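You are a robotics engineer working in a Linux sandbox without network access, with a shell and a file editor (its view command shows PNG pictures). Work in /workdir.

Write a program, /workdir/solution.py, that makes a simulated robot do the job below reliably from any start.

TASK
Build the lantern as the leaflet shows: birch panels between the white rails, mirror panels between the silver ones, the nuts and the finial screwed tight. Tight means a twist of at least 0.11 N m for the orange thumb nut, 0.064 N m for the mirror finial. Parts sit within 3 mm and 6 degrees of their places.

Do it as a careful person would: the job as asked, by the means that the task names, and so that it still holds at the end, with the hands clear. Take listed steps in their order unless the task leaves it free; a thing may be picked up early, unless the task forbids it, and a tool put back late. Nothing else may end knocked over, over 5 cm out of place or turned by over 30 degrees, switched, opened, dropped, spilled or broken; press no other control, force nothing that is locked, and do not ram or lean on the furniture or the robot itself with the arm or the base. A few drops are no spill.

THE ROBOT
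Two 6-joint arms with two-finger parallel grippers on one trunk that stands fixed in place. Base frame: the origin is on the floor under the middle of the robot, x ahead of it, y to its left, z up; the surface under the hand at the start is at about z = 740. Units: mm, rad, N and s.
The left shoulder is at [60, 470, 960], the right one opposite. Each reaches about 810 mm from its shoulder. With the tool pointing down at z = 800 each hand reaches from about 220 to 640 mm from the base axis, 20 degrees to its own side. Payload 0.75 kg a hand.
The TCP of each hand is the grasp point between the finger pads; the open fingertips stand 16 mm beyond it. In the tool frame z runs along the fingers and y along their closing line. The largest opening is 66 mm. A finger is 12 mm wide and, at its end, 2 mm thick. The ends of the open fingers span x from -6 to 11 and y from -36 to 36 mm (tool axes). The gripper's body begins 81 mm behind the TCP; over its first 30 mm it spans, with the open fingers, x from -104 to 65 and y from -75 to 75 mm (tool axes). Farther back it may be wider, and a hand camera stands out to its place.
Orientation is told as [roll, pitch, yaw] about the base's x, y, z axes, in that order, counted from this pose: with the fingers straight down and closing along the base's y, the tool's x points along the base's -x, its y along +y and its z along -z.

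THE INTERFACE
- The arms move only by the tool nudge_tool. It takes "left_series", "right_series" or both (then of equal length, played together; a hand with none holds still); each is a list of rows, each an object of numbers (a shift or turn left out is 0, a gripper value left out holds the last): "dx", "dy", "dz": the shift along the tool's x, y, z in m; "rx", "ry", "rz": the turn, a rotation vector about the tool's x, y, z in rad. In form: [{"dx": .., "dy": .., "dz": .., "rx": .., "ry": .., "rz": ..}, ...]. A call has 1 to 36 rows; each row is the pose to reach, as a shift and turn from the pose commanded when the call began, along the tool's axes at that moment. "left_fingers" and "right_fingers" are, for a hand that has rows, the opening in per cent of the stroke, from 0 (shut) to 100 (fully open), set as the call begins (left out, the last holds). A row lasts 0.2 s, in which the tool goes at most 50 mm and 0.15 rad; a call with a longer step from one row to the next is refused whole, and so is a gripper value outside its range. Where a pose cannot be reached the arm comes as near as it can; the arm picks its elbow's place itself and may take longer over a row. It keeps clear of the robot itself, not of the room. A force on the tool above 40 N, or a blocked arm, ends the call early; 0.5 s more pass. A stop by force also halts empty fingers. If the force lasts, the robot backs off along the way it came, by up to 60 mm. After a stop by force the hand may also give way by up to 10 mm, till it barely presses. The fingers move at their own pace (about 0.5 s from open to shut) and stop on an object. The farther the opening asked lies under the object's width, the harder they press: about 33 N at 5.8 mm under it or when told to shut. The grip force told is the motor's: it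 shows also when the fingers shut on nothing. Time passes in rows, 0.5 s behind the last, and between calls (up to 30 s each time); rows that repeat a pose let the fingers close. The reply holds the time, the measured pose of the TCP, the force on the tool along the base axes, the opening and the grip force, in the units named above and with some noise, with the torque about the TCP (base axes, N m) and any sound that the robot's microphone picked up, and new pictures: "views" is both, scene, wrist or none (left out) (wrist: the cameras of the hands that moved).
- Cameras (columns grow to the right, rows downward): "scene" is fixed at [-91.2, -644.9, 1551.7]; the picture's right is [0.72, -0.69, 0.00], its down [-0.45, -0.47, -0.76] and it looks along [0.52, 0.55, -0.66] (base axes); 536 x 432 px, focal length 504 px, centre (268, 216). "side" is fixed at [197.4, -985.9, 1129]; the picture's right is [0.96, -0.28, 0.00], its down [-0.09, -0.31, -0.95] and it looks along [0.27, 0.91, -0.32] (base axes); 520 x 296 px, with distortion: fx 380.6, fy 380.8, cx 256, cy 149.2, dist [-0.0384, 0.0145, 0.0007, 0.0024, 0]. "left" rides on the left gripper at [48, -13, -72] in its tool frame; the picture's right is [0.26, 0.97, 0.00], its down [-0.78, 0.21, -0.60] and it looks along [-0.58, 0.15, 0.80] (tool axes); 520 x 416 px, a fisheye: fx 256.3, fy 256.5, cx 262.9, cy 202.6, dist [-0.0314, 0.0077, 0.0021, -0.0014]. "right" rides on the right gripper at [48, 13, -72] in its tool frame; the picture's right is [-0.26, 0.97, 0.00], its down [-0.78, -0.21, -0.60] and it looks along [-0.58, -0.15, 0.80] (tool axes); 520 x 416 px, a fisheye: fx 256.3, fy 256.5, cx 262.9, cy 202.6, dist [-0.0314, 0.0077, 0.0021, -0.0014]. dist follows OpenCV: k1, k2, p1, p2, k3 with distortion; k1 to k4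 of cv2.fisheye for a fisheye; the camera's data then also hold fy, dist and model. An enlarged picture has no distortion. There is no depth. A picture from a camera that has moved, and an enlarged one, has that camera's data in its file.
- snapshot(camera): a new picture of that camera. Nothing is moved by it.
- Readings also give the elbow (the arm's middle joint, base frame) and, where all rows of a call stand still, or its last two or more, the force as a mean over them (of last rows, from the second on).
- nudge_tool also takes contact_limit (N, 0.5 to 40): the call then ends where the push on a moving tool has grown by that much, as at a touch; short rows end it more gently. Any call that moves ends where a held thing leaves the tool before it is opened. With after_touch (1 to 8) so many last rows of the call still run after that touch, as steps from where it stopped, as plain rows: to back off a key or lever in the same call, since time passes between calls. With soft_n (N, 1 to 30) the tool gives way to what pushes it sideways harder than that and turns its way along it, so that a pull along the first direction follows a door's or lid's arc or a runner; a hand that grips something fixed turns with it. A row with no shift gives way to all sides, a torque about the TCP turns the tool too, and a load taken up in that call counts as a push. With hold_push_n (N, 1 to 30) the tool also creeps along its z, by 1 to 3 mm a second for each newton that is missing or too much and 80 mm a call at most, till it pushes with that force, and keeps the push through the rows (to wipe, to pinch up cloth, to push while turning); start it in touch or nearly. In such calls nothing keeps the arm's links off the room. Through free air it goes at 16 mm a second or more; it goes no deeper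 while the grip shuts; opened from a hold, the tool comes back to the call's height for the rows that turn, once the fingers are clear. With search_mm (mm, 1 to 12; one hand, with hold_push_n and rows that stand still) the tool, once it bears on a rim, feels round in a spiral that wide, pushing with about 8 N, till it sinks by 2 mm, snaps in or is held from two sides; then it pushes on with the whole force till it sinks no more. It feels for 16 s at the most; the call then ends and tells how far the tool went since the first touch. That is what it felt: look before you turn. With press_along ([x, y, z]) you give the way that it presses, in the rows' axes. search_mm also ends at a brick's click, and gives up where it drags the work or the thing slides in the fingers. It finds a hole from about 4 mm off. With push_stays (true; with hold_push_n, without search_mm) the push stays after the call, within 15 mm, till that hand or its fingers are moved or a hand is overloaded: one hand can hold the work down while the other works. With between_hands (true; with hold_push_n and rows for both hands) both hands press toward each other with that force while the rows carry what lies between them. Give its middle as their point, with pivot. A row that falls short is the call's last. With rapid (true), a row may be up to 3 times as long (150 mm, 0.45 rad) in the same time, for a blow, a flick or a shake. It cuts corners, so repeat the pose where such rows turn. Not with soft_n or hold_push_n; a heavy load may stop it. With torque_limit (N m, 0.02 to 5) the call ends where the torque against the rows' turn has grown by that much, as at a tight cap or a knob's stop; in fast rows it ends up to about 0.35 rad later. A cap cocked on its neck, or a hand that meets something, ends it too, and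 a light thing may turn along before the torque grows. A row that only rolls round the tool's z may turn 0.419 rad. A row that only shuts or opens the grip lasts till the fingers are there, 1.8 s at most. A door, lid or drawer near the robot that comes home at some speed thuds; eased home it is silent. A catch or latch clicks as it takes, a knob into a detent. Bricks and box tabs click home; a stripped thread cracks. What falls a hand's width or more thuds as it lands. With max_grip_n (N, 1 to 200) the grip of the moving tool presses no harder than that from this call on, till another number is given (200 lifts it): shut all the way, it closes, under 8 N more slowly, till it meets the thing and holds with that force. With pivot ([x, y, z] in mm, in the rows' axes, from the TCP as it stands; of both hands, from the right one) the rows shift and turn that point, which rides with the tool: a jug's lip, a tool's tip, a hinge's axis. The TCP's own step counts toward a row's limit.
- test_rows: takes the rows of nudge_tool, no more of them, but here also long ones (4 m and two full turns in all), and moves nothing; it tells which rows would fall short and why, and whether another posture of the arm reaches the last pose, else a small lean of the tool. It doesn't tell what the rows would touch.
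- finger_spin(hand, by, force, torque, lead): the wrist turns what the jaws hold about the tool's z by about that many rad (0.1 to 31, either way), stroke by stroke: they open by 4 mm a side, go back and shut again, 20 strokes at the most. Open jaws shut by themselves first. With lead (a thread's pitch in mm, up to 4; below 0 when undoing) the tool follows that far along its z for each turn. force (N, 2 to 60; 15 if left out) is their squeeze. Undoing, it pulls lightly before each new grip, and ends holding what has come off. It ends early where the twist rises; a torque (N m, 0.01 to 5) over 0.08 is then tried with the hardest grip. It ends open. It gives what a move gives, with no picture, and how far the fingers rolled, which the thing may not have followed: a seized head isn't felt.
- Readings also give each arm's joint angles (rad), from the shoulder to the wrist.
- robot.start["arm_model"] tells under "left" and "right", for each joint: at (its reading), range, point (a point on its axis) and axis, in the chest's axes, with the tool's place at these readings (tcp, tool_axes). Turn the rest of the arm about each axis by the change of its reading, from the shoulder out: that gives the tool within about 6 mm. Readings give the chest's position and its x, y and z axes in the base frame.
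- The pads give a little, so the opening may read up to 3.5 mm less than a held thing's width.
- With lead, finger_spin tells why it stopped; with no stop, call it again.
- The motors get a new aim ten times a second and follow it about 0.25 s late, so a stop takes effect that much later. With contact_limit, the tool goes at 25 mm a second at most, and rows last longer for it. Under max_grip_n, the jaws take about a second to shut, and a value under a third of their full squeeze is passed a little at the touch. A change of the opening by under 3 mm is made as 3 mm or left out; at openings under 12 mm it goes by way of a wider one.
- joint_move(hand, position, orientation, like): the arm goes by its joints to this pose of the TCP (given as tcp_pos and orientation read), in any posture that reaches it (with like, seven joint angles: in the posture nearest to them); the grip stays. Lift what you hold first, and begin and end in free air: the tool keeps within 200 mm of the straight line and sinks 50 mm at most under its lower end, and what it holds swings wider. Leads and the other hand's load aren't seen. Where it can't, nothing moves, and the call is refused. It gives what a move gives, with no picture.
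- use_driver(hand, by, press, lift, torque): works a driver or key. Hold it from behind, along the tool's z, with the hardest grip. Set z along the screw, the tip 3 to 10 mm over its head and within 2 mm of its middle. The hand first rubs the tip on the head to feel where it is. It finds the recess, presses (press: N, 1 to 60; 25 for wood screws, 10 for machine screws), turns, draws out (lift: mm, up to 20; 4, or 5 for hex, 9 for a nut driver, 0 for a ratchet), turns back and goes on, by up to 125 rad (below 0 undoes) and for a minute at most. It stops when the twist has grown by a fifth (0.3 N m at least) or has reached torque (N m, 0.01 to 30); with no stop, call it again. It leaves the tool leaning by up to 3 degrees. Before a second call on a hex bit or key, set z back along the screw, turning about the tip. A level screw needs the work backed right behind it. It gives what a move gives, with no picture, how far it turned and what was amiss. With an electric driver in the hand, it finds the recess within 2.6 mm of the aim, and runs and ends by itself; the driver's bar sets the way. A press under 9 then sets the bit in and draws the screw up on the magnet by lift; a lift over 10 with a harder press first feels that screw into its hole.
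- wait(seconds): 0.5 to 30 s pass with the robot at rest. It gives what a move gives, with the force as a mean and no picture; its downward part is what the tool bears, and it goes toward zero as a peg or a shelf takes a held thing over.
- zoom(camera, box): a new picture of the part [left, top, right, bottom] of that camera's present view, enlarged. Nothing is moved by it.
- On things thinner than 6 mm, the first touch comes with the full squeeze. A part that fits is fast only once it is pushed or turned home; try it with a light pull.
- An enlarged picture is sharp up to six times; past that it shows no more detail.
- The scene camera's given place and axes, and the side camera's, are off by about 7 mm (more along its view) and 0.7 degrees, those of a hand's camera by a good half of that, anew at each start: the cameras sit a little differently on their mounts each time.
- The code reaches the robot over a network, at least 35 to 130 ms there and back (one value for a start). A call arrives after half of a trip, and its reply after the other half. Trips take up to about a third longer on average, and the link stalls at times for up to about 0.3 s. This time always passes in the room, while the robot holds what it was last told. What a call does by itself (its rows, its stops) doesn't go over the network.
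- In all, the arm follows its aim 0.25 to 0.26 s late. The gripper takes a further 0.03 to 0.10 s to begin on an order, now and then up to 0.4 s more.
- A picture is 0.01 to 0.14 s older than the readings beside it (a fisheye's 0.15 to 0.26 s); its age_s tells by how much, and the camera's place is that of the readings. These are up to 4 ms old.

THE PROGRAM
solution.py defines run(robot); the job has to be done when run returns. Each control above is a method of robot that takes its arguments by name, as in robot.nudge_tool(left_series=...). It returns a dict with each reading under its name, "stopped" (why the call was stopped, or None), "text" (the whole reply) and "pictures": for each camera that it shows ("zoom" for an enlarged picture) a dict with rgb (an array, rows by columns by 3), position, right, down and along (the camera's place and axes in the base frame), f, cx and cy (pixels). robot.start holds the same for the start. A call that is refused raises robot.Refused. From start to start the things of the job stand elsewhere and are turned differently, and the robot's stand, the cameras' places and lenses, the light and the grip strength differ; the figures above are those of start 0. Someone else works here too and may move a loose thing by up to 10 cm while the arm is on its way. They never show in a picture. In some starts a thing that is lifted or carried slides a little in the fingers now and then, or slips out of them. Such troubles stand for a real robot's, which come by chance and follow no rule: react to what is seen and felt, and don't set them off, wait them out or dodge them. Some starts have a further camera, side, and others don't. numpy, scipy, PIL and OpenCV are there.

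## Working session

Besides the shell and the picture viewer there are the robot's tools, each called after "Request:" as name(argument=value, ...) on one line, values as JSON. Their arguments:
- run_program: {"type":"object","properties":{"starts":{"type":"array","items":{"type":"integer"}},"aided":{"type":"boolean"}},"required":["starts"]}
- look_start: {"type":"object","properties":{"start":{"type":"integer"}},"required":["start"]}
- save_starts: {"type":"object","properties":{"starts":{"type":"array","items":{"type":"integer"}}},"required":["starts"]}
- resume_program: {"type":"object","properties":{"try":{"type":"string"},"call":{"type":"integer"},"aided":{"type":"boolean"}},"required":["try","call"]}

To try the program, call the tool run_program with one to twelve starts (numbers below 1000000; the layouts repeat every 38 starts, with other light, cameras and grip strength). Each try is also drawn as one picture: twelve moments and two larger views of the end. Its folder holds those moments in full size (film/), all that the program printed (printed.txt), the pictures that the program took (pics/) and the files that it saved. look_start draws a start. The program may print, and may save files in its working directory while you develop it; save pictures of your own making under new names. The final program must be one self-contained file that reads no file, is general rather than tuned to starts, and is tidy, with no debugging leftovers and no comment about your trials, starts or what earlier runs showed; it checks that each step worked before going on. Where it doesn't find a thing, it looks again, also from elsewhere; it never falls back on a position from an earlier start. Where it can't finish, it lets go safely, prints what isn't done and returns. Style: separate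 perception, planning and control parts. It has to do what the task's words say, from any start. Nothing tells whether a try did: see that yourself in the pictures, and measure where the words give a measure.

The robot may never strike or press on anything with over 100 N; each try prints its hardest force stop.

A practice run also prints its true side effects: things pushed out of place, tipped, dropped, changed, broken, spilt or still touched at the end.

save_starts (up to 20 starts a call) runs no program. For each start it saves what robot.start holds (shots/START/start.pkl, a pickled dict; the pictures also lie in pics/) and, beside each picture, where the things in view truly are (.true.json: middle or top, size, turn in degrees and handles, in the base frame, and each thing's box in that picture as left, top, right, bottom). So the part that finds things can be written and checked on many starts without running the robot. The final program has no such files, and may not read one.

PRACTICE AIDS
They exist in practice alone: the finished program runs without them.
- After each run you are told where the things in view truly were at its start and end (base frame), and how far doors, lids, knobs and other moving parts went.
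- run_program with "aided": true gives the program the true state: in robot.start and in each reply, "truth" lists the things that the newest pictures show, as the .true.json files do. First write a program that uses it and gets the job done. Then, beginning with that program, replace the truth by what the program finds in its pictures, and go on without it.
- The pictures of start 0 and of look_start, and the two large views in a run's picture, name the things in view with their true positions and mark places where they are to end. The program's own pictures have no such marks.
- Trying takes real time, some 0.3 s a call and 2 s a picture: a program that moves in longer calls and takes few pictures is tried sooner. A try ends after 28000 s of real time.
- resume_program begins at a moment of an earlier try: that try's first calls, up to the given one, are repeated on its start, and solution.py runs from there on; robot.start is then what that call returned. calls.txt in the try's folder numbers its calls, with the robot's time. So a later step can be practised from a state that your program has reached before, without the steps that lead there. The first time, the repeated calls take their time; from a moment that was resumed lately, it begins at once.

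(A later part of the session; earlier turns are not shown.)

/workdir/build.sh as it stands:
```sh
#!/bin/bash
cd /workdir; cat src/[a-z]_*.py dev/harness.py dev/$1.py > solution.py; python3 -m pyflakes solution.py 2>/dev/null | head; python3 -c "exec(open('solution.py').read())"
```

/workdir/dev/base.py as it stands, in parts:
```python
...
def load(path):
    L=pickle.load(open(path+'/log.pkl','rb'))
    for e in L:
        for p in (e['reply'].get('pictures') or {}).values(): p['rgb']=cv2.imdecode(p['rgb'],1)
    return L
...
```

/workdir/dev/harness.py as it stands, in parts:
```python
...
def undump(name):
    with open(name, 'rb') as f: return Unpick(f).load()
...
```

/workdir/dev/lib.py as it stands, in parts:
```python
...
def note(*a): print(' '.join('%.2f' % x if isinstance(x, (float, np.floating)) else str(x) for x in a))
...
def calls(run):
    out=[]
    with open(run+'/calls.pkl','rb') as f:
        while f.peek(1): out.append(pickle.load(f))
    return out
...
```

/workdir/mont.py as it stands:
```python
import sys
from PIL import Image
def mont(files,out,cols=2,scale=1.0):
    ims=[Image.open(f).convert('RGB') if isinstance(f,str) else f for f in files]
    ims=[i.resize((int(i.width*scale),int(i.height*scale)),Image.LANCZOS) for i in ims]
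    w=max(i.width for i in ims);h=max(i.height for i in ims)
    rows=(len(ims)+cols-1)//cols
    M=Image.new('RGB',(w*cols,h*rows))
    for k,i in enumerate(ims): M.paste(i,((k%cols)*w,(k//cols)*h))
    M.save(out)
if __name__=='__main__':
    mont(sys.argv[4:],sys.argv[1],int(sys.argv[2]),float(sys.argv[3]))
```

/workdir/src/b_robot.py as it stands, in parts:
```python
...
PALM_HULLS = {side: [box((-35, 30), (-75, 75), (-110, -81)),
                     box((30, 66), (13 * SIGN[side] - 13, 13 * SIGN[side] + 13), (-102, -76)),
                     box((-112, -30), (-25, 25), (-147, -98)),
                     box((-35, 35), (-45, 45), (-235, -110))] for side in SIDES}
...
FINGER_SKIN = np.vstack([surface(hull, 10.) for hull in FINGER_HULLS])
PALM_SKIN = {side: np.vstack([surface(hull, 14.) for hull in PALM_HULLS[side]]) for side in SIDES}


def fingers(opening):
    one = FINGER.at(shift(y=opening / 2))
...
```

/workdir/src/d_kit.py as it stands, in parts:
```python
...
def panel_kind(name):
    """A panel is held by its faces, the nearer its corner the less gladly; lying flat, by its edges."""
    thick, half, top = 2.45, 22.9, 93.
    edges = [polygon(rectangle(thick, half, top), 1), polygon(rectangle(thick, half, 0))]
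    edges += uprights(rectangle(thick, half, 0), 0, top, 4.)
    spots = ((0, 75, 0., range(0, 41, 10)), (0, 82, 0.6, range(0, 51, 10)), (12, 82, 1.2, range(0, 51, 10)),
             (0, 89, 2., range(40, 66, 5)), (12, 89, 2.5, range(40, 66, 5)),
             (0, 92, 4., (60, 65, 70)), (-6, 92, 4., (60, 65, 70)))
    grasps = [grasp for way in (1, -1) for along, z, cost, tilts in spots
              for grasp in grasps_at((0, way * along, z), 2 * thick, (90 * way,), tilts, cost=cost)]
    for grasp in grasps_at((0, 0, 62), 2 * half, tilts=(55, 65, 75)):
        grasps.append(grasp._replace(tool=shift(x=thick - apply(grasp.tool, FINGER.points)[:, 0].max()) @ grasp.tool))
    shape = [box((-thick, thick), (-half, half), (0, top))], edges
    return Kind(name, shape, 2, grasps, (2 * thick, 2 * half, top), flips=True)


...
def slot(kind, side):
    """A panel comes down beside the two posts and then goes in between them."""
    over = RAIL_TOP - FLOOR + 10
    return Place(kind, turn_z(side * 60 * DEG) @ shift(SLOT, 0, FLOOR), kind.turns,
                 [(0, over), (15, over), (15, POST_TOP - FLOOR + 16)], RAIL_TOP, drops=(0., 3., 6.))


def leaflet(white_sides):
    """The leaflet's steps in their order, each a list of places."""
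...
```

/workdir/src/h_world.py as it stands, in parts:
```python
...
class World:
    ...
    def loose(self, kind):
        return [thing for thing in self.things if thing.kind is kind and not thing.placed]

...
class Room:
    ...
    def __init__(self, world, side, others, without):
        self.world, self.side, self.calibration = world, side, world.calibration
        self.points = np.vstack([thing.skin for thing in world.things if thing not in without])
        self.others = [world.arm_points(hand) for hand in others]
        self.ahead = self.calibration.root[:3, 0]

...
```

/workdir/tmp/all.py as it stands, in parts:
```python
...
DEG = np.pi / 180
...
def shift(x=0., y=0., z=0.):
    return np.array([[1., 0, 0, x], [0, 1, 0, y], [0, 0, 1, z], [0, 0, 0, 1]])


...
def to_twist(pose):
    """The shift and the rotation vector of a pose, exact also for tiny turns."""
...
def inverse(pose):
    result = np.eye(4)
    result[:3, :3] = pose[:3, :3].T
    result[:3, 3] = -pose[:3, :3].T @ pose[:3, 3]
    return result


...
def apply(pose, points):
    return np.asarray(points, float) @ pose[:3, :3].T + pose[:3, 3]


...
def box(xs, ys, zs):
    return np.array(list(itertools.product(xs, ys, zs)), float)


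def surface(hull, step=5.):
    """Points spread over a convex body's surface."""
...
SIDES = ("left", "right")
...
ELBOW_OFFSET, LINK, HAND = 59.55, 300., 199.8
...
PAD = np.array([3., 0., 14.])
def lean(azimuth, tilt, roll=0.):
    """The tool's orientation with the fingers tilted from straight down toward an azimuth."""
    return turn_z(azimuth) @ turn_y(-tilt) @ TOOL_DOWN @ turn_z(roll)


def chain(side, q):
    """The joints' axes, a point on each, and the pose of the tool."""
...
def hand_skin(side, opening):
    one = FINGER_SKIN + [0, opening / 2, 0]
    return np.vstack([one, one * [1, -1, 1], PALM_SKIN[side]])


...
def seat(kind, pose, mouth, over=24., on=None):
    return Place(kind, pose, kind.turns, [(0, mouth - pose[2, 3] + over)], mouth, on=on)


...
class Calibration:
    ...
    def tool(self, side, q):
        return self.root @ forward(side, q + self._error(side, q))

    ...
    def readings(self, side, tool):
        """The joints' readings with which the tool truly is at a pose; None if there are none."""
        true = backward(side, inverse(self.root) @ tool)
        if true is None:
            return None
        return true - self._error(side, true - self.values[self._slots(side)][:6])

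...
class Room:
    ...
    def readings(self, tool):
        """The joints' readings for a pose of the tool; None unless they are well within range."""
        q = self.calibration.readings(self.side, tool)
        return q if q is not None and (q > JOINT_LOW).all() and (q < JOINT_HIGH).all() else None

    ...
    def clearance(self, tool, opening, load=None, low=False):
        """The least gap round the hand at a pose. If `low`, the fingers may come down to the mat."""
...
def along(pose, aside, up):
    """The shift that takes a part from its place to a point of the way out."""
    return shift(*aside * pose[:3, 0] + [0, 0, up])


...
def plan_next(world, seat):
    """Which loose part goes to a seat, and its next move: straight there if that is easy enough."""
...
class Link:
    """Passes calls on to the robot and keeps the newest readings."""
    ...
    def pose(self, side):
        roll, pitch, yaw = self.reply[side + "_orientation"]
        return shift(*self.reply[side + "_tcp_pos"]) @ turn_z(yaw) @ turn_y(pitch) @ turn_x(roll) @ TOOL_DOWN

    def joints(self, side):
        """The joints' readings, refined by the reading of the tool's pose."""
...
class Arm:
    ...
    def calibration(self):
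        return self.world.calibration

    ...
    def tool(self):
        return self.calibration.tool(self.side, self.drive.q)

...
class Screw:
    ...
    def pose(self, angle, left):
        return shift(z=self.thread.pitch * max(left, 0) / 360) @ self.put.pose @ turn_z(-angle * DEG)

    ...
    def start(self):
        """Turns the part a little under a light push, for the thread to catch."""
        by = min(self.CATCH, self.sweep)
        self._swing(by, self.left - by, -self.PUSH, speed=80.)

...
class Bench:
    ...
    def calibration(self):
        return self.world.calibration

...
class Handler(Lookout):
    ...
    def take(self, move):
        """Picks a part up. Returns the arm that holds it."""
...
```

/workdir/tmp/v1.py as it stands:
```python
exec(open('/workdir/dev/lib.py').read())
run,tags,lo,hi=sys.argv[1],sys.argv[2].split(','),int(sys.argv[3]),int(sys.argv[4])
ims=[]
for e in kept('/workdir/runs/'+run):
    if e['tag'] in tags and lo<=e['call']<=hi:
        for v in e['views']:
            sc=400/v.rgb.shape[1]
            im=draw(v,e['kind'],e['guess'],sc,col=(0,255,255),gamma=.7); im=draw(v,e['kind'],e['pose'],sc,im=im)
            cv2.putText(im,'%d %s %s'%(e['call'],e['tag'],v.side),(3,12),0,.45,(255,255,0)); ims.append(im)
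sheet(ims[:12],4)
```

View /workdir/tmp/a.png

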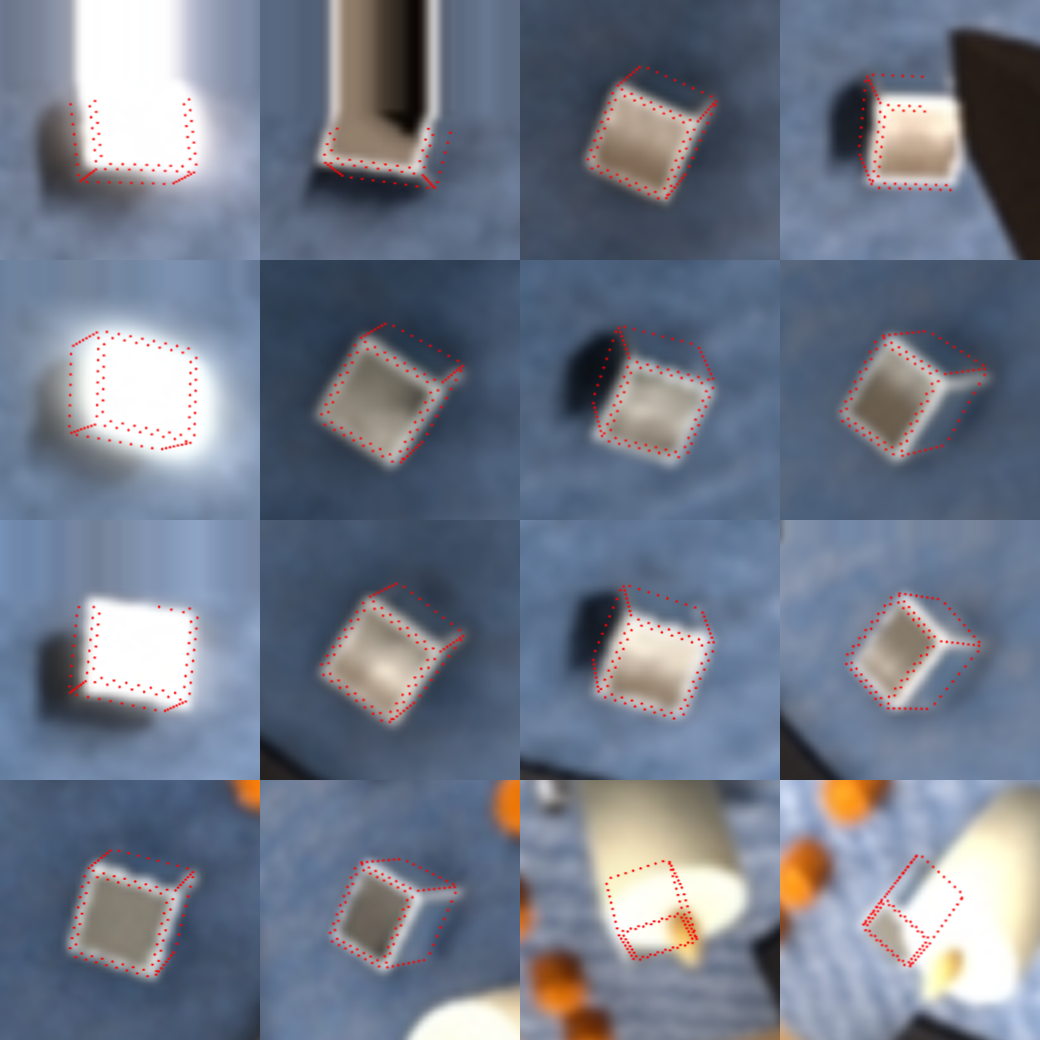

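View /workdir/start0/pics/000_side.png

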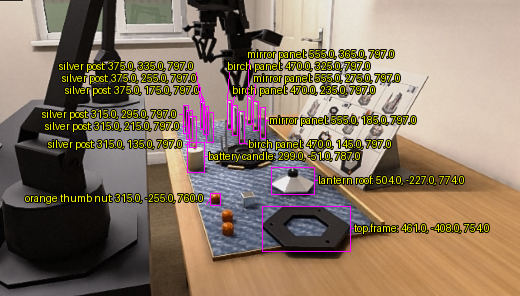

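```bash
cd /workdir && python3 tmp/v1.py 016_start77 seen 140 400; python3 - <<'E'
import sys; sys.argv=['x']
exec(open('/workdir/dev/lib.py').read())
for run in ('016_start77','016_start43'):
  L=Link.__new__(Link)
  bad=[int(l.split()[0]) for l in open('runs/'+run+'/log.txt') if "robot's body" in l]
  for n,name,a,r in calls('runs/'+run):
    if n in bad:
        L.reply=r; s=a.get('hand') or ('left' if 'left_series' in a else 'right'); T=L.pose(s)
        sk=apply(T,hand_skin(s,66)); ax,pts,_=chain(s,L.joints(s))
        print(n,s,T[:3,3].round(),T[:3,2],'wrist',pts[3].round(),'elbow',pts[2].round(),'q',L.joints(s))
E
```

```text
154 right [ 249. -273.  767.] [-0.04 -0.62 -0.78] wrist [ 257. -149.  924.] elbow [ 173. -286. 1177.] q [ 1.02  0.59  1.99 -0.32  1.2  -0.4 ]
292 right [ 286. -228.  822.] [ 0.59 -0.01 -0.81] wrist [ 168. -226.  983.] elbow [ 107. -363. 1243.] q [ 1.15  0.2   2.42 -1.22  0.62 -0.95]
293 right [ 286. -228.  822.] [ 0.59 -0.01 -0.81] wrist [ 168. -226.  983.] elbow [ 107. -363. 1243.] q [ 1.15  0.2   2.42 -1.22  0.62 -0.95]
294 right [ 286. -228.  822.] [ 0.59 -0.01 -0.81] wrist [ 168. -226.  983.] elbow [ 107. -363. 1243.] q [ 1.15  0.2   2.42 -1.22  0.62 -0.95]
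295 right [ 286. -228.  822.] [ 0.59 -0.01 -0.81] wrist [ 168. -226.  982.] elbow [ 107. -363. 1243.] q [ 1.15  0.2   2.42 -1.22  0.62 -0.95]
296 right [ 286. -228.  822.] [ 0.59 -0.01 -0.81] wrist [ 168. -226.  982.] elbow [ 107. -363. 1243.] q [ 1.15  0.2   2.42 -1.22  0.62 -0.95]
297 right [ 286. -228.  822.] [ 0.59 -0.01 -0.81] wrist [ 168. -226.  982.] elbow [ 107. -363. 1243.] q [ 1.15  0.2   2.42 -1.22  0.62 -0.95]
298 right [ 286. -228.  821.] [ 0.59 -0.01 -0.81] wrist [ 168. -226.  982.] elbow [ 107. -363. 1243.] q [ 1.15  0.2   2.42 -1.22  0.62 -0.95]
299 right [ 286. -229.  821.] [ 0.59 -0.01 -0.81] wrist [ 168. -227.  982.] elbow [ 107. -363. 1243.] q [ 1.15  0.2   2.42 -1.22  0.62 -0.95]
300 right [ 286. -229.  821.] [ 0.59 -0.01 -0.81] wrist [ 168. -227.  982.] elbow [ 107. -363. 1243.] q [ 1.15  0.2   2.42 -1.22  0.62 -0.95]
301 right [ 228. -348.  805.] [ 0.47 -0.23 -0.85] wrist [ 134. -303.  975.] elbow [  91. -400. 1256.] q [ 1.15  0.06  2.72 -1.03  0.66 -1.17]
306 right [ 228. -350.  806.] [ 0.47 -0.23 -0.85] wrist [ 133. -305.  976.] elbow [  90. -402. 1257.] q [ 1.15  0.05  2.73 -1.03  0.66 -1.17]
365 right [ 285. -228.  821.] [ 0.6  -0.01 -0.8 ] wrist [ 166. -227.  982.] elbow [ 107. -363. 1243.] q [ 1.16  0.2   2.43 -1.23  0.62 -0.93]
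366 right [ 285. -228.  821.] [ 0.6  -0.01 -0.8 ] wrist [ 166. -227.  981.] elbow [ 107. -362. 1242.] q [ 1.16  0.2   2.43 -1.23  0.62 -0.93]
367 right [ 285. -228.  821.] [ 0.6  -0.01 -0.8 ] wrist [ 166. -227.  981.] elbow [ 107. -362. 1242.] q [ 1.16  0.2   2.43 -1.23  0.62 -0.93]
368 right [ 285. -228.  821.] [ 0.6  -0.01 -0.8 ] wrist [ 166. -227.  981.] elbow [ 107. -362. 1242.] q [ 1.16  0.2   2.43 -1.23  0.62 -0.93]
369 right [ 285. -228.  821.] [ 0.6  -0.01 -0.8 ] wrist [ 166. -227.  981.] elbow [ 107. -362. 1242.] q [ 1.16  0.2   2.43 -1.23  0.62 -0.93]
370 right [ 285. -228.  821.] [ 0.6  -0.01 -0.8 ] wrist [ 166. -227.  981.] elbow [ 107. -362. 1242.] q [ 1.16  0.2   2.43 -1.23  0.62 -0.93]
371 right [ 285. -228.  821.] [ 0.6  -0.01 -0.8 ] wrist [ 166. -227.  981.] elbow [ 107. -362. 1242.] q [ 1.16  0.2   2.43 -1.23  0.62 -0.93]
372 right [ 285. -229.  821.] [ 0.6  -0.01 -0.8 ] wrist [ 166. -227.  981.] elbow [ 107. -362. 1242.] q [ 1.16  0.2   2.43 -1.23  0.62 -0.93]
373 right [ 285. -229.  821.] [ 0.6  -0.01 -0.8 ] wrist [ 166. -227.  981.] elbow [ 107. -362. 1242.] q [ 1.16  0.2   2.43 -1.23  0.62 -0.93]
374 right [ 231. -352.  811.] [ 0.49 -0.24 -0.84] wrist [ 132. -304.  977.] elbow [  89. -403. 1257.] q [ 1.16  0.04  2.73 -1.04  0.69 -1.17]
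379 right [ 230. -354.  811.] [ 0.49 -0.25 -0.83] wrist [ 132. -305.  978.] elbow [  88. -404. 1257.] q [ 1.16  0.04  2.73 -1.03  0.7  -1.18]
469 right [ 285. -228.  821.] [ 0.6  -0.01 -0.8 ] wrist [ 166. -225.  981.] elbow [ 107. -361. 1242.] q [ 1.16  0.2   2.42 -1.22  0.63 -0.94]
470 right [ 285. -228.  821.] [ 0.6  -0.01 -0.8 ] wrist [ 166. -225.  981.] elbow [ 107. -361. 1242.] q [ 1.16  0.2   2.42 -1.22  0.63 -0.94]
471 right [ 285. -228.  821.] [ 0.6  -0.01 -0.8 ] wrist [ 166. -225.  981.] elbow [ 107. -361. 1242.] q [ 1.16  0.2   2.42 -1.22  0.63 -0.94]
472 right [ 285. -228.  821.] [ 0.6  -0.01 -0.8 ] wrist [ 166. -225.  981.] elbow [ 107. -361. 1242.] q [ 1.16  0.2   2.42 -1.22  0.63 -0.94]
473 right [ 285. -228.  821.] [ 0.6  -0.01 -0.8 ] wrist [ 166. -225.  981.] elbow [ 107. -361. 1242.] q [ 1.16  0.2   2.42 -1.22  0.63 -0.94]
474 right [ 285. -228.  821.] [ 0.6  -0.01 -0.8 ] wrist [ 166. -225.  981.] elbow [ 107. -361. 1242.] q [ 1.16  0.2   2.42 -1.22  0.63 -0.94]
475 right [ 285. -228.  821.] [ 0.6  -0.01 -0.8 ] wrist [ 166. -225.  981.] elbow [ 107. -361. 1242.] q [ 1.16  0.2   2.42 -1.22  0.63 -0.94]
476 right [ 285. -228.  821.] [ 0.6  -0.01 -0.8 ] wrist [ 166. -225.  981.] elbow [ 107. -361. 1242.] q [ 1.16  0.2   2.42 -1.22  0.63 -0.94]
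477 right [ 285. -228.  821.] [ 0.6  -0.01 -0.8 ] wrist [ 166. -225.  981.] elbow [ 107. -361. 1242.] q [ 1.16  0.2   2.42 -1.22  0.63 -0.94]
478 right [ 230. -346.  812.] [ 0.5  -0.23 -0.83] wrist [ 130. -300.  979.] elbow [  88. -403. 1257.] q [ 1.18  0.04  2.72 -1.03  0.7  -1.17]
422 left [ 195. -190.  850.] [-0.08 -0.64 -0.76] wrist [ 211.  -62. 1002.] elbow [ 134.  210. 1103.] q [ 1.29  0.89  1.03  0.45  0.61 -0.67]
423 left [ 195. -190.  850.] [-0.08 -0.64 -0.76] wrist [ 211.  -61. 1002.] elbow [ 134.  210. 1103.] q [ 1.29  0.89  1.03  0.45  0.61 -0.67]
465 left [ 195. -188.  849.] [-0.06 -0.64 -0.76] wrist [ 207.  -60. 1002.] elbow [ 132.  211. 1106.] q [ 1.3   0.88  1.05  0.42  0.59 -0.61]
466 left [ 195. -188.  849.] [-0.06 -0.64 -0.76] wrist [ 207.  -60. 1002.] elbow [ 132.  211. 1106.] q [ 1.3   0.88  1.05  0.42  0.59 -0.61]
508 left [ 196. -191.  849.] [-0.07 -0.64 -0.76] wrist [ 210.  -62. 1002.] elbow [ 134.  210. 1103.] q [ 1.3   0.89  1.02  0.44  0.61 -0.65]
509 left [ 196. -191.  849.] [-0.07 -0.64 -0.76] wrist [ 211.  -62. 1001.] elbow [ 134.  210. 1103.] q [ 1.3   0.89  1.02  0.45  0.61 -0.65]
552 left [ 194. -190.  850.] [-0.07 -0.65 -0.76] wrist [ 208.  -61. 1002.] elbow [ 132.  210. 1105.] q [ 1.3   0.88  1.04  0.44  0.6  -0.64]
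553 left [ 194. -190.  849.] [-0.07 -0.64 -0.76] wrist [ 208.  -61. 1001.] elbow [ 132.  210. 1105.] q [ 1.3   0.88  1.04  0.44  0.6  -0.64]
```

View /workdir/tmp/a.png

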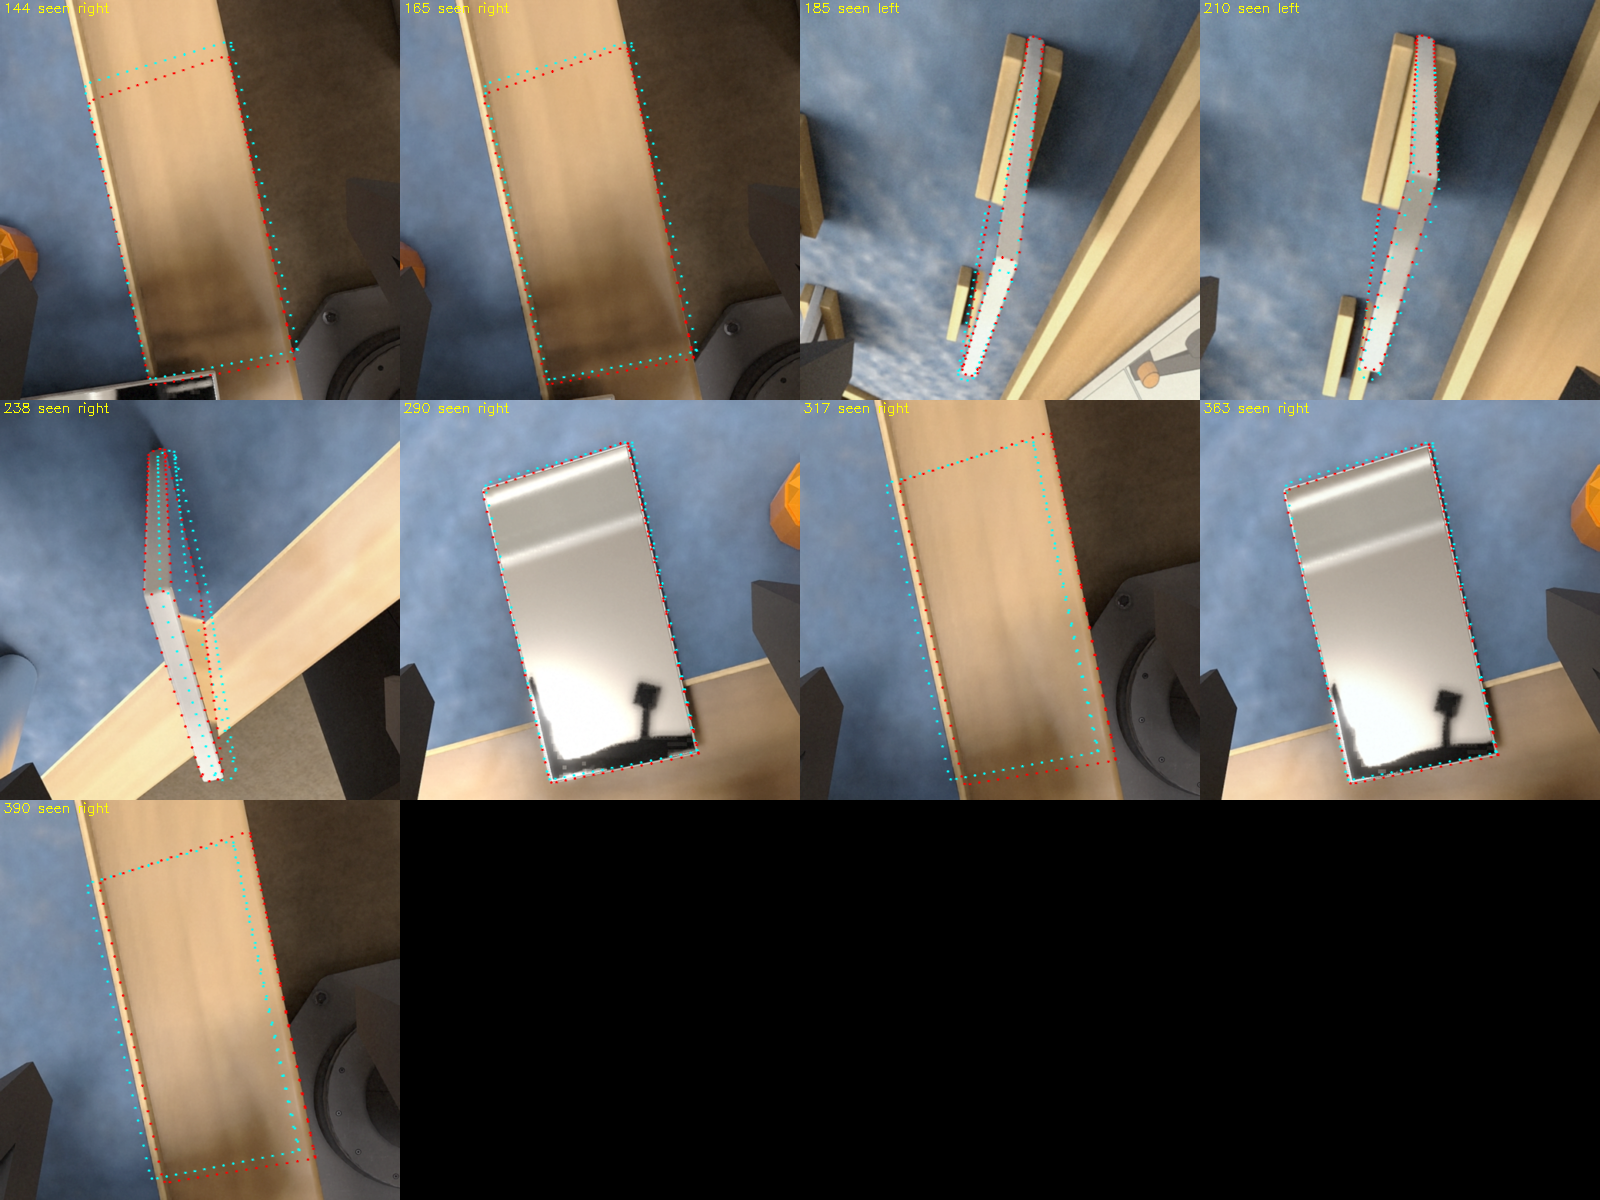

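```bash
cd /workdir && cat > dev/e13.py <<'E'
def main(robot):
    L = Link(robot); print(list(robot.start.keys()))
    side = 'right'; here = L.pose(side)
    def ok(p, R):
        rows = []
        for T in (shift(p[0], p[1], 1000) @ R, shift(*p) @ R):
            w = to_twist(inverse(here) @ T); rows.append(dict(zip(("dx", "dy", "dz", "rx", "ry", "rz"), (w / [1e3, 1e3, 1e3, 1, 1, 1]).tolist())))
        t = robot.r.test_rows(right_series=rows)['text']
        note('probe', p, t[:400].replace('\n', ' | '))
        return 'body' not in t
    for y in (-300, -200, -100, -20):
        R = lean(0, 0)
        for x in (120, 170):
            lo, hi = 700, 980
            for _ in range(7):
                m = (lo + hi) / 2
                if ok((x, y, m), R): hi = m
                else: lo = m
            print('top', x, y, hi)
        for z in (760, 810):
            lo, hi = 150, 350
            for _ in range(7):
                m = (lo + hi) / 2
                if ok((m, y, z), R): hi = m
                else: lo = m
            print('front', y, z, hi)
    for tilt in (20, 35, 50):
      for roll in (0, 90, 180):
        R = lean(0, tilt * DEG, roll * DEG); lo, hi = 150, 450
        for _ in range(8):
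            m = (lo + hi) / 2
            if ok((m, -230, 765), R): hi = m
            else: lo = m
        print('tilt', tilt, roll, hi)
E
./build.sh e13; cat > tmp/p2.py <<'E'
exec(open('/workdir/dev/lib.py').read())
b=undump('/workdir/runs/016_start56/cp0123.pkl'); w=b.world; seat=b.todo[0]
print(seat.pose[:3,3],inverse(w.calibration.root)[:3,3],w.calibration.values[:6]*1e3,w.calibration.values[18:24]*1e3)
for side in SIDES:
  room=w.room(side)
  for g in seat.kind.grasps:
    for turn in seat.turns:
      for drop in (0,6):
        pose=shift(z=drop)@seat.pose@turn; tool=pose@g.tool
        q=w.calibration.readings(side,tool); qh=w.calibration.readings(side,along(pose,*seat.way[-1])@tool)
        if q is not None and qh is not None and g.width<10 and abs(q[5])<2.9: print(side,round(g.cost,1),apply(g.tool,PAD),round(np.arccos(-tool[2,2])/DEG),drop,q,qh[1:3],round(room.clearance(tool,g.width+10,low=True),1))
E
python3 tmp/p2.py | head -50
```

```text
[ 28.2  -48.84  15.8 ] [543.43 -12.65 749.04] [ -2.41  -3.97  -1.83  -3.9   -3.51 -25.71] [ -3.64  12.2  -12.31  21.08  -2.77  19.62]
left 9.7 [ 0. -6. 92.] 70 0 [0.47 1.42 0.22 1.22 1.11 1.7 ] [1.07 0.54] -5.9
left 9.7 [ 0. -6. 92.] 70 6 [0.47 1.39 0.26 1.22 1.1  1.69] [1.07 0.53] -5.9
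right 5.6 [ 0.  0. 89.] 65 0 [ 0.46  1.28  0.43  1.13  1.11 -1.52] [1.03 0.56] 2.4
right 5.6 [ 0.  0. 89.] 65 6 [ 0.46  1.27  0.43  1.13  1.11 -1.51] [1.03 0.54] 2.5
right 6.1 [ 0.  0. 89.] 60 0 [0.47 1.31 0.34 1.   1.14 1.73] [1.06 0.46] 2.3
right 6.1 [ 0.  0. 89.] 60 6 [0.47 1.3  0.34 1.   1.15 1.74] [1.07 0.43] 2.2
right 6.8 [ 0.  0. 89.] 65 0 [0.46 1.28 0.46 1.14 1.1  1.6 ] [1.02 0.6 ] -4.3
right 6.8 [ 0.  0. 89.] 65 6 [0.46 1.27 0.46 1.14 1.11 1.6 ] [1.02 0.58] -0.5
right 6.9 [ 0.  6. 92.] 60 0 [ 0.46  1.27  0.39  1.01  1.14 -1.43] [1.05 0.45] 1.8
right 6.9 [ 0.  6. 92.] 60 6 [ 0.46  1.26  0.39  1.01  1.14 -1.41] [1.06 0.42] 4.8
right 7.6 [ 0.  0. 92.] 65 0 [ 0.46  1.28  0.43  1.13  1.11 -1.52] [1.03 0.55] 2.4
right 7.6 [ 0.  0. 92.] 65 6 [ 0.46  1.26  0.43  1.12  1.11 -1.51] [1.03 0.53] 4.5
right 7.6 [ 0.  6. 92.] 65 0 [ 0.45  1.24  0.5   1.14  1.1  -1.55] [1.01 0.6 ] 1.9
right 7.6 [ 0.  6. 92.] 65 6 [ 0.45  1.23  0.5   1.14  1.11 -1.55] [1.01 0.58] 3.2
right 8.1 [ 0.  0. 92.] 60 0 [0.47 1.3  0.34 1.   1.14 1.74] [1.07 0.44] 2.3
right 8.1 [ 0.  0. 92.] 60 6 [0.47 1.29 0.34 1.   1.15 1.75] [1.07 0.41] 3.0
right 8.1 [ 0.  6. 92.] 60 0 [0.46 1.26 0.44 1.02 1.13 1.68] [1.03 0.51] 1.7
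right 8.1 [ 0.  6. 92.] 60 6 [0.46 1.25 0.44 1.02 1.13 1.69] [1.04 0.48] 2.2
right 8.5 [ 0.  0. 92.] 70 0 [ 0.45  1.27  0.5   1.26  1.1  -1.63] [1.01 0.65] 2.4
right 8.5 [ 0.  0. 92.] 70 6 [ 0.45  1.26  0.51  1.25  1.1  -1.62] [1.01 0.64] 2.6
right 8.5 [ 0.  6. 92.] 70 0 [ 0.44  1.24  0.55  1.27  1.1  -1.66] [0.99 0.69] 1.9
right 8.5 [ 0.  6. 92.] 70 6 [ 0.44  1.23  0.56  1.27  1.1  -1.65] [0.99 0.68] 1.9
right 8.8 [ 0.  0. 92.] 65 0 [0.46 1.27 0.46 1.14 1.1  1.6 ] [1.02 0.59] -2.6
right 8.8 [ 0.  0. 92.] 65 6 [0.46 1.26 0.46 1.13 1.11 1.61] [1.02 0.57] 2.2
right 8.8 [ 0.  6. 92.] 65 0 [0.45 1.24 0.52 1.15 1.1  1.56] [1.   0.63] -0.4
right 8.8 [ 0.  6. 92.] 65 6 [0.45 1.23 0.52 1.15 1.1  1.57] [1.   0.61] 1.7
right 9.7 [ 0.  0. 92.] 70 0 [0.45 1.27 0.51 1.26 1.09 1.49] [1.01 0.67] -12.7
right 9.7 [ 0.  0. 92.] 70 6 [0.45 1.26 0.52 1.26 1.1  1.5 ] [1.   0.66] -7.5
right 9.7 [ 0.  6. 92.] 70 0 [0.44 1.25 0.56 1.28 1.1  1.46] [0.99 0.71] -10.1
right 9.7 [ 0.  6. 92.] 70 6 [0.44 1.24 0.57 1.27 1.1  1.47] [0.98 0.7 ] -8.0
```

Request:
run_program(starts=[0])

```text
start 0: the program ran to its end; ended at 8 s after 184 calls; force stops 0; side effects: none; picture: runs/017_start0/film.png
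truly, at the start (base frame, mm): battery candle middle [299.0, -51.0, 787.0], turned 45.0 degrees; silver post middle [315.0, 135.0, 797.0], turned -90.0 degrees; birch panel middle [470.0, 145.0, 797.0], turned -90.0 degrees; silver post middle [315.0, 215.0, 797.0], turned -90.0 degrees; mirror panel middle [555.0, 185.0, 797.0], turned -90.0 degrees; silver post middle [315.0, 295.0, 797.0], turned -90.0 degrees; birch panel middle [470.0, 235.0, 797.0], turned -90.0 degrees; silver post middle [375.0, 175.0, 797.0], turned -90.0 degrees; mirror panel middle [555.0, 275.0, 797.0], turned -90.0 degrees; silver post middle [375.0, 255.0, 797.0], turned -90.0 degrees; birch panel middle [470.0, 325.0, 797.0], turned -90.0 degrees; silver post middle [375.0, 335.0, 797.0], turned -90.0 degrees; mirror panel middle [555.0, 365.0, 797.0], turned -90.0 degrees; top frame middle [461.0, -408.0, 754.0], turned 102.0 degrees; lantern roof middle [504.0, -227.0, 774.0], turned -132.0 degrees; orange thumb nut middle [315.0, -255.0, 760.0], turned -90.0 degrees
truly, at the end (base frame, mm): battery candle middle [299.0, -51.0, 787.0], turned 45.0 degrees; silver post middle [315.0, 135.0, 797.0], turned -90.0 degrees; birch panel middle [470.0, 145.0, 797.0], turned -90.0 degrees; silver post middle [315.0, 215.0, 797.0], turned -90.0 degrees; mirror panel middle [555.0, 185.0, 797.0], turned -90.0 degrees; silver post middle [315.0, 295.0, 797.0], turned -90.0 degrees; birch panel middle [470.0, 235.0, 797.0], turned -90.0 degrees; silver post middle [375.0, 175.0, 797.0], turned -90.0 degrees; mirror panel middle [555.0, 275.0, 797.0], turned -90.0 degrees; silver post middle [375.0, 255.0, 797.0], turned -90.0 degrees; birch panel middle [470.0, 325.0, 797.0], turned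 -90.0 degrees; silver post middle [375.0, 335.0, 797.0], turned -90.0 degrees; mirror panel middle [555.0, 365.0, 797.0], turned -90.0 degrees; top frame middle [461.0, -408.0, 754.0], turned 102.0 degrees; lantern roof middle [504.0, -227.0, 774.0], turned -132.0 degrees; orange thumb nut middle [315.0, -255.0, 760.0], turned -90.0 degrees
['stopped', 'text', 't', 'left_tcp_pos', 'left_orientation', 'left_force', 'left_wrist_torque', 'left_gripper_width', 'left_finger_force', 'left_joint angles', 'left_elbow', 'right_tcp_pos', 'right_orientation', 'right_force', 'right_wrist_torque', 'right_gripper_width', 'right_finger_force', 'right_joint angles', 'right_elbow', 'chest position', 'chest axes', 'pictures', 'arm_model']
top 120 -300 850.9375
top 170 -300 848.75
front -300 760 229.6875
front -300 810 190.625
top 120 -200 848.75
top 170 -200 848.75
front -200 760 229.6875
front -200 810 190.625
top 120 -100 846.5625
top 170 -100 846.5625
front -100 760 203.125
front -100 810 190.625
top 120 -20 846.5625
top 170 -20 846.5625
front -20 760 203.125
front -20 810 190.625
tilt 20 0 263.671875
tilt 20 90 151.171875
tilt 20 180 312.890625
tilt 35 0 275.390625
tilt 35 90 151.171875
tilt 35 180 335.15625
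tilt 50 0 307.03125
tilt 50 90 151.171875
tilt 50 180 338.671875
```

```bash
cd /workdir && cat > tmp/p3.py <<'E'
exec(open('/workdir/dev/lib.py').read())
P=[((120,-300,851),0,0),((170,-300,848.7),0,0),((170,-100,846.6),0,0),((229.7,-300,760),0,0),((190.6,-300,810),0,0),((203,-100,760),0,0),((263.7,-230,765),20,0),((312.9,-230,765),20,180),((275.4,-230,765),35,0),((335,-230,765),35,180),((307,-230,765),50,0),((338.7,-230,765),50,180)]
for p,t,r in P:
    sk=apply(shift(*p)@lean(0,t*DEG,r*DEG),hand_skin('right',66))
    print(p,t,r,[round(np.maximum(sk[:,0]-xf,sk[:,2]-zt).min()) for xf,zt in((175,830),(180,840),(180,860))], 'wrist',apply(shift(*p)@lean(0,t*DEG,r*DEG),(0,0,-HAND)).round())
for n,name,a,r in calls('runs/016_start77')+calls('runs/016_start43'):
    if (n,name) in ((154,'nudge_tool'),(292,'nudge_tool'),(301,'nudge_tool'),(422,'nudge_tool')):
        L=Link.__new__(Link); L.reply=r; s='left' if 'left_series' in a else 'right'; sk=apply(L.pose(s),hand_skin(s,66))
        print(n,s,[round(np.maximum(sk[:,0]-xf,sk[:,2]-zt).min()) for xf,zt in((175,830),(180,840),(180,860))], L.pose(s)[:3,0])
E
python3 tmp/p3.py; grep -h probe runs/017_start0/log.txt | cut -c13-330 | sed -n '15,28p;120,184p' | cut -c1-210 | awk 'NR%3==0'
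```

```text
(120, -300, 851) 0 0 [2, -8, -28] wrist [ 120. -300. 1051.]
(170, -300, 848.7) 0 0 [0, -10, -18] wrist [ 170. -300. 1048.]
(170, -100, 846.6) 0 0 [-2, -12, -19] wrist [ 170. -100. 1046.]
(229.7, -300, 760) 0 0 [6, -4, -16] wrist [ 230. -300.  960.]
(190.6, -300, 810) 0 0 [1, -5, -9] wrist [ 191. -300. 1010.]
(203, -100, 760) 0 0 [-2, -7, -24] wrist [ 203. -100.  960.]
(263.7, -230, 765) 20 0 [0, -10, -13] wrist [ 195. -230.  953.]
(312.9, -230, 765) 20 180 [-2, -9, -15] wrist [ 245. -230.  953.]
(275.4, -230, 765) 35 0 [-12, -17, -17] wrist [ 161. -230.  929.]
(335, -230, 765) 35 180 [-9, -19, -21] wrist [ 220. -230.  929.]
(307, -230, 765) 50 0 [0, -5, -17] wrist [ 154. -230.  893.]
(338.7, -230, 765) 50 180 [-21, -26, -26] wrist [ 186. -230.  893.]
154 right [0, -5, -5] [ 0.07 -0.78  0.62]
292 right [4, -6, -26] [0.81 0.02 0.59]
301 right [2, -8, -28] [0.88 0.16 0.45]
422 right [180, 175, 168] [-0.74 -0.66  0.09]
154 left [198, 193, 193] [-0.61  0.61 -0.5 ]
292 left [223, 213, 204] [-0.78 -0.12 -0.61]
301 left [222, 212, 204] [-0.78 -0.12 -0.61]
422 left [1, -9, -19] [ 0.07  0.76 -0.65]
probe (225.0, -300, 760) right hand would fall short: row 2 (row 2: the arm would meet the robot's body; short by 4.0 mm and 0.0 rad; no clear posture reaches the last pose from here; it does with the tool turn
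probe (228.125, -300, 760) right hand would fall short: row 2 (row 2: the arm would meet the robot's body; short by 4.0 mm and 0.0 rad; no clear posture reaches the last pose from here; it does with the tool tu
probe (200.0, -300, 810) every row is in reach
probe (193.75, -300, 810) every row is in reach
probe (263.671875, -230, 765) every row is in reach
probe (187.5, -230, 765) right hand would fall short: row 2 (row 2: joint 6 at its end (1 is at the shoulder); short by 188.0 mm and 0.0 rad; no clear posture reaches the last pose from here)
probe (154.6875, -230, 765) right hand would fall short: row 1, 2 (row 1: joint 6 at its end (1 is at the shoulder); short by 7.0 mm and 0.052 rad; no clear posture reaches the last pose from here)
probe (300.0, -230, 765) right hand would fall short: row 2 (row 2: the arm would meet the robot's body; short by 13.0 mm and 0.0 rad; no clear posture reaches the last pose from here; it does with the tool tur
probe (318.75, -230, 765) every row is in reach
probe (311.71875, -230, 765) right hand would fall short: row 2 (row 2: the arm would meet the robot's body; short by 4.0 mm and 0.0 rad; no clear posture reaches the last pose from here; it does with the tool 
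probe (225.0, -230, 765) right hand would fall short: row 2 (row 2: the arm would meet the robot's body; short by 44.0 mm and 0.0 rad; no clear posture reaches the last pose from here)
probe (271.875, -230, 765) right hand would fall short: row 2 (row 2: the arm would meet the robot's body; short by 38.0 mm and 0.0 rad; no clear posture reaches the last pose from here; it does with the tool t
probe (275.390625, -230, 765) every row is in reach
probe (187.5, -230, 765) right hand would fall short: row 1, 2 (row 1: joint 6 at its end (1 is at the shoulder); short by 21.0 mm and 0.14 rad; no clear posture reaches the last pose from here)
probe (154.6875, -230, 765) right hand would fall short: row 1, 2 (row 1: joint 6 at its end (1 is at the shoulder); short by 33.0 mm and 0.209 rad; no clear posture reaches the last pose from here)
probe (300.0, -230, 765) right hand would fall short: row 2 (row 2: the arm would meet the robot's body; short by 48.0 mm and 0.0 rad; no clear posture reaches the last pose from here; it does with the tool tur
probe (318.75, -230, 765) right hand would fall short: row 2 (row 2: the arm would meet the robot's body; short by 44.0 mm and 0.0 rad; no clear posture reaches the last pose from here; it does with the tool tu
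probe (335.15625, -230, 765) every row is in reach
probe (375.0, -230, 765) every row is in reach
probe (309.375, -230, 765) every row is in reach
probe (305.859375, -230, 765) right hand would fall short: row 2 (row 2: the arm would meet the robot's body; short by 4.0 mm and 0.0 rad; another posture of the arm reaches the last pose)
probe (187.5, -230, 765) right hand would fall short: row 1, 2 (row 1: joint 6 at its end (1 is at the shoulder); short by 43.0 mm and 0.332 rad; no clear posture reaches the last pose from here)
probe (154.6875, -230, 765) right hand would fall short: row 1, 2 (row 1: joint 6 at its end (1 is at the shoulder); short by 56.0 mm and 0.384 rad; no clear posture reaches the last pose from here)
probe (300.0, -230, 765) right hand would fall short: row 2 (row 2: the arm would meet the robot's body; short by 86.0 mm and 0.0 rad; no clear posture reaches the last pose from here)
probe (356.25, -230, 765) every row is in reach
probe (339.84375, -230, 765) every row is in reach
```

```bash
cd /workdir && python3 - <<'E'
p='src/d_kit.py'; s=open(p).read()
s=s.replace('''             (0, 92, 4., (60, 65, 70)), (-6, 92, 4., (60, 65, 70)))''','''             (0, 92, 4., (60, 65, 70)), (-6, 92, 4., (60, 65, 70)), (-11, 93, 4.5, (55, 60, 65)),
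             (-15, 94, 5.5, (55, 60, 65)))''')
s=s.replace("drops=(0., 3., 6.))","drops=(0., 3., 6., 7.))")
open(p,'w').write(s)
p='src/b_robot.py'; s=open(p).read()
s=s.replace('''PALM_SKIN = {''','''# The front of the robot's body, with the room that the robot wants round it.
BODY_SKIN = surface(box((100, 178), (-420, 420), (770, 836)), 16.)
PALM_SKIN = {''')
s=s.replace('''# The front of the robot's body, with the room that the robot wants round it.
BODY_SKIN = surface(box((100, 178), (-420, 420), (770, 836)), 16.)
PALM_SKIN = {side: np.vstack([surface(hull, 14.) for hull in PALM_HULLS[side]]) for side in SIDES}
''','''PALM_SKIN = {side: np.vstack([surface(hull, 14.) for hull in PALM_HULLS[side]]) for side in SIDES}
# The front of the robot's body, with the room that the robot keeps round it.
BODY_SKIN = surface(box((100, 178), (-420, 420), (770, 836)), 16.)
''')
open(p,'w').write(s)
p='src/h_world.py'; s=open(p).read()
s=s.replace('''        self.points = np.vstack([thing.skin for thing in world.things if thing not in without])
''','''        self.points = np.vstack([thing.skin for thing in world.things if thing not in without]
                                + [apply(self.calibration.root, BODY_SKIN)])
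''')
open(p,'w').write(s)
E
cat > tmp/p2.py <<'E'
exec(open('/workdir/dev/lib.py').read())
b=undump('/workdir/runs/016_start56/cp0123.pkl'); w=b.world
S=leaflet([1,3,5]); seat=S[2][2]
for s in S[0]+S[1][:4]:
    t=w.loose(s.kind)[0]; t.pose=s.pose; t.placed=True
print(len(BODY_SKIN),seat.pose[:3,3],b.link.robot)
for side in SIDES:
  room=w.room(side)
  for g in seat.kind.grasps:
    for turn in seat.turns:
      for drop in seat.drops:
        pose=shift(z=drop)@seat.pose@turn; tool=pose@g.tool
        q=w.calibration.readings(side,tool); qh=w.calibration.readings(side,along(pose,*seat.way[-1])@tool)
        if q is not None and qh is not None and g.width<10 and abs(q[5])<2.9 and q[1]<1.235:
            c=room.clearance(tool,g.width+10,low=True),room.clearance(tool,g.width,low=True)
            if min(c)>-1: print(side,round(g.cost,1),apply(g.tool,PAD),round(np.arccos(-tool[2,2])/DEG),drop,q,qh[1:3],np.array(c))
t=time.time(); m=plan_next(w,seat); print(time.time()-t,m.cost,m.place is seat,m.take.side,apply(m.take.grasp.tool,PAD))
E
python3 tmp/p2.py | head -50; python3 - <<'E'
import pickle
d=pickle.load(open('/workdir/shots/18/start.pkl','rb')); print([j['range'] for j in d['arm_model']['right']['joints']] if 'joints' in d['arm_model']['right'] else d['arm_model']['right'])
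E
```

```text
996 [ 28.2  -48.84  15.8 ] None
right 7.4 [ 0. 11. 93.] 60 3.0 [ 0.46  1.23  0.46  1.02  1.13 -1.45] [1.03 0.49] [2.04 1.29]
right 7.4 [ 0. 11. 93.] 60 6.0 [ 0.46  1.22  0.46  1.02  1.13 -1.45] [1.03 0.47] [4.13 1.8 ]
right 7.4 [ 0. 11. 93.] 60 7.0 [ 0.46  1.22  0.46  1.02  1.14 -1.45] [1.03 0.47] [5.08 1.76]
right 7.6 [ 0.  6. 92.] 65 6.0 [ 0.45  1.23  0.5   1.14  1.11 -1.55] [1.01 0.58] [3.16 2.18]
right 7.6 [ 0.  6. 92.] 65 7.0 [ 0.45  1.23  0.5   1.14  1.11 -1.54] [1.01 0.58] [4.07 2.15]
right 8.1 [ 0. 11. 93.] 65 3.0 [ 0.44  1.21  0.55  1.15  1.1  -1.58] [0.99 0.62] [ 1.36 -0.02]
right 8.1 [ 0. 11. 93.] 65 6.0 [ 0.44  1.21  0.55  1.15  1.11 -1.57] [0.99 0.61] [2.9  1.74]
right 8.1 [ 0. 11. 93.] 65 7.0 [ 0.44  1.21  0.55  1.15  1.11 -1.57] [0.99 0.61] [3.87 1.71]
right 8.4 [ 0. 15. 94.] 60 3.0 [ 0.45  1.21  0.5   1.03  1.13 -1.48] [1.01 0.52] [1.69 0.97]
right 8.4 [ 0. 15. 94.] 60 6.0 [ 0.45  1.2   0.5   1.03  1.13 -1.47] [1.01 0.51] [3.81 1.45]
right 8.4 [ 0. 15. 94.] 60 7.0 [ 0.45  1.2   0.5   1.03  1.13 -1.47] [1.01 0.51] [4.76 1.41]
right 8.5 [ 0.  6. 92.] 70 6.0 [ 0.44  1.23  0.56  1.27  1.1  -1.65] [0.99 0.68] [1.93 1.34]
right 8.5 [ 0.  6. 92.] 70 7.0 [ 0.44  1.23  0.56  1.26  1.1  -1.65] [0.99 0.67] [2.51 2.05]
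right 8.6 [ 0. 11. 93.] 60 6.0 [0.45 1.22 0.49 1.03 1.13 1.66] [1.01 0.53] [1.96 1.47]
right 8.6 [ 0. 11. 93.] 60 7.0 [0.45 1.21 0.49 1.03 1.13 1.67] [1.01 0.52] [2.75 1.61]
right 8.8 [ 0.  6. 92.] 65 6.0 [0.45 1.23 0.52 1.15 1.1  1.57] [1.   0.61] [ 1.69 -0.06]
right 8.8 [ 0.  6. 92.] 65 7.0 [0.45 1.23 0.52 1.15 1.1  1.58] [1.   0.61] [1.65 0.93]
right 9.0 [ 0. 15. 94.] 55 3.0 [0.46 1.23 0.41 0.91 1.17 1.77] [1.06 0.38] [1.1  0.04]
right 9.0 [ 0. 15. 94.] 55 6.0 [0.46 1.23 0.41 0.91 1.17 1.77] [1.07 0.35] [2.92 1.21]
right 9.0 [ 0. 15. 94.] 55 7.0 [0.46 1.23 0.41 0.91 1.17 1.77] [1.08 0.34] [3.89 1.34]
right 9.1 [ 0. 15. 94.] 65 3.0 [ 0.44  1.2   0.58  1.16  1.1  -1.59] [0.97 0.65] [1.   0.02]
right 9.1 [ 0. 15. 94.] 65 6.0 [ 0.44  1.19  0.58  1.16  1.11 -1.59] [0.97 0.64] [2.93 1.38]
right 9.1 [ 0. 15. 94.] 65 7.0 [ 0.44  1.19  0.58  1.16  1.11 -1.59] [0.97 0.63] [3.91 1.45]
right 9.3 [ 0. 11. 93.] 65 6.0 [0.44 1.21 0.57 1.16 1.1  1.55] [0.98 0.65] [1.25 0.43]
right 9.3 [ 0. 11. 93.] 65 7.0 [0.44 1.21 0.57 1.16 1.1  1.55] [0.98 0.64] [1.7  1.43]
right 9.6 [ 0. 15. 94.] 60 3.0 [0.45 1.2  0.53 1.04 1.12 1.64] [0.99 0.57] [ 0.92 -0.94]
right 9.6 [ 0. 15. 94.] 60 6.0 [0.45 1.2  0.53 1.04 1.12 1.64] [0.99 0.56] [2.2 1.3]
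right 9.6 [ 0. 15. 94.] 60 7.0 [0.45 1.19 0.53 1.04 1.12 1.65] [0.99 0.55] [2.99 1.26]
right 10.3 [ 0. 15. 94.] 65 6.0 [0.43 1.19 0.6  1.17 1.1  1.53] [0.97 0.67] [1.3  1.03]
right 10.3 [ 0. 15. 94.] 65 7.0 [0.43 1.19 0.6  1.16 1.1  1.54] [0.97 0.67] [2.14 1.35]
15.542845964431763 15.235245195785097 False left [ 0.  0. 75.]
{'at': [0.93148, 0.40369, 0.0, 1.24006, -0.00017, 1.51407, 0.92694], 'range': [[-3.05433, 3.05433], [-1.81514, 1.22173], [0.0, 0.0], [0.03491, 3.10669], [-3.05433, 3.05433], [-1.8326, 2.19911], [-3.05433, 3.05433]], 'point': [[60.0, -470.0, -48.1], [60.0, -470.0, 0.0], [60.0, -470.0, 0.0], [163.0, -331.5, 252.5], [282.0, -171.4, 237.9], [341.5, -91.4, 230.6], [340.5, -92.8, 125.9]], 'axis': [[0.0, 0.0, 1.0], [-0.8025, 0.5967, 0.0], [0.0, 0.0, 0.0], [-0.8025, 0.5967, 0.0], [0.5951, 0.8003, -0.0729], [-0.8025, 0.5967, -0.0002], [-0.0095, -0.0131, -0.9999]], 'slides': [False, False, False, False, False, False, False], 'tcp': [339.7, -94.0, 30.9], 'tool_axes': [[-1.0, -0.0037, 0.0087], [-0.0038, 0.9999, -0.0131], [-0.0087, -0.0131, -0.9999]]}
```

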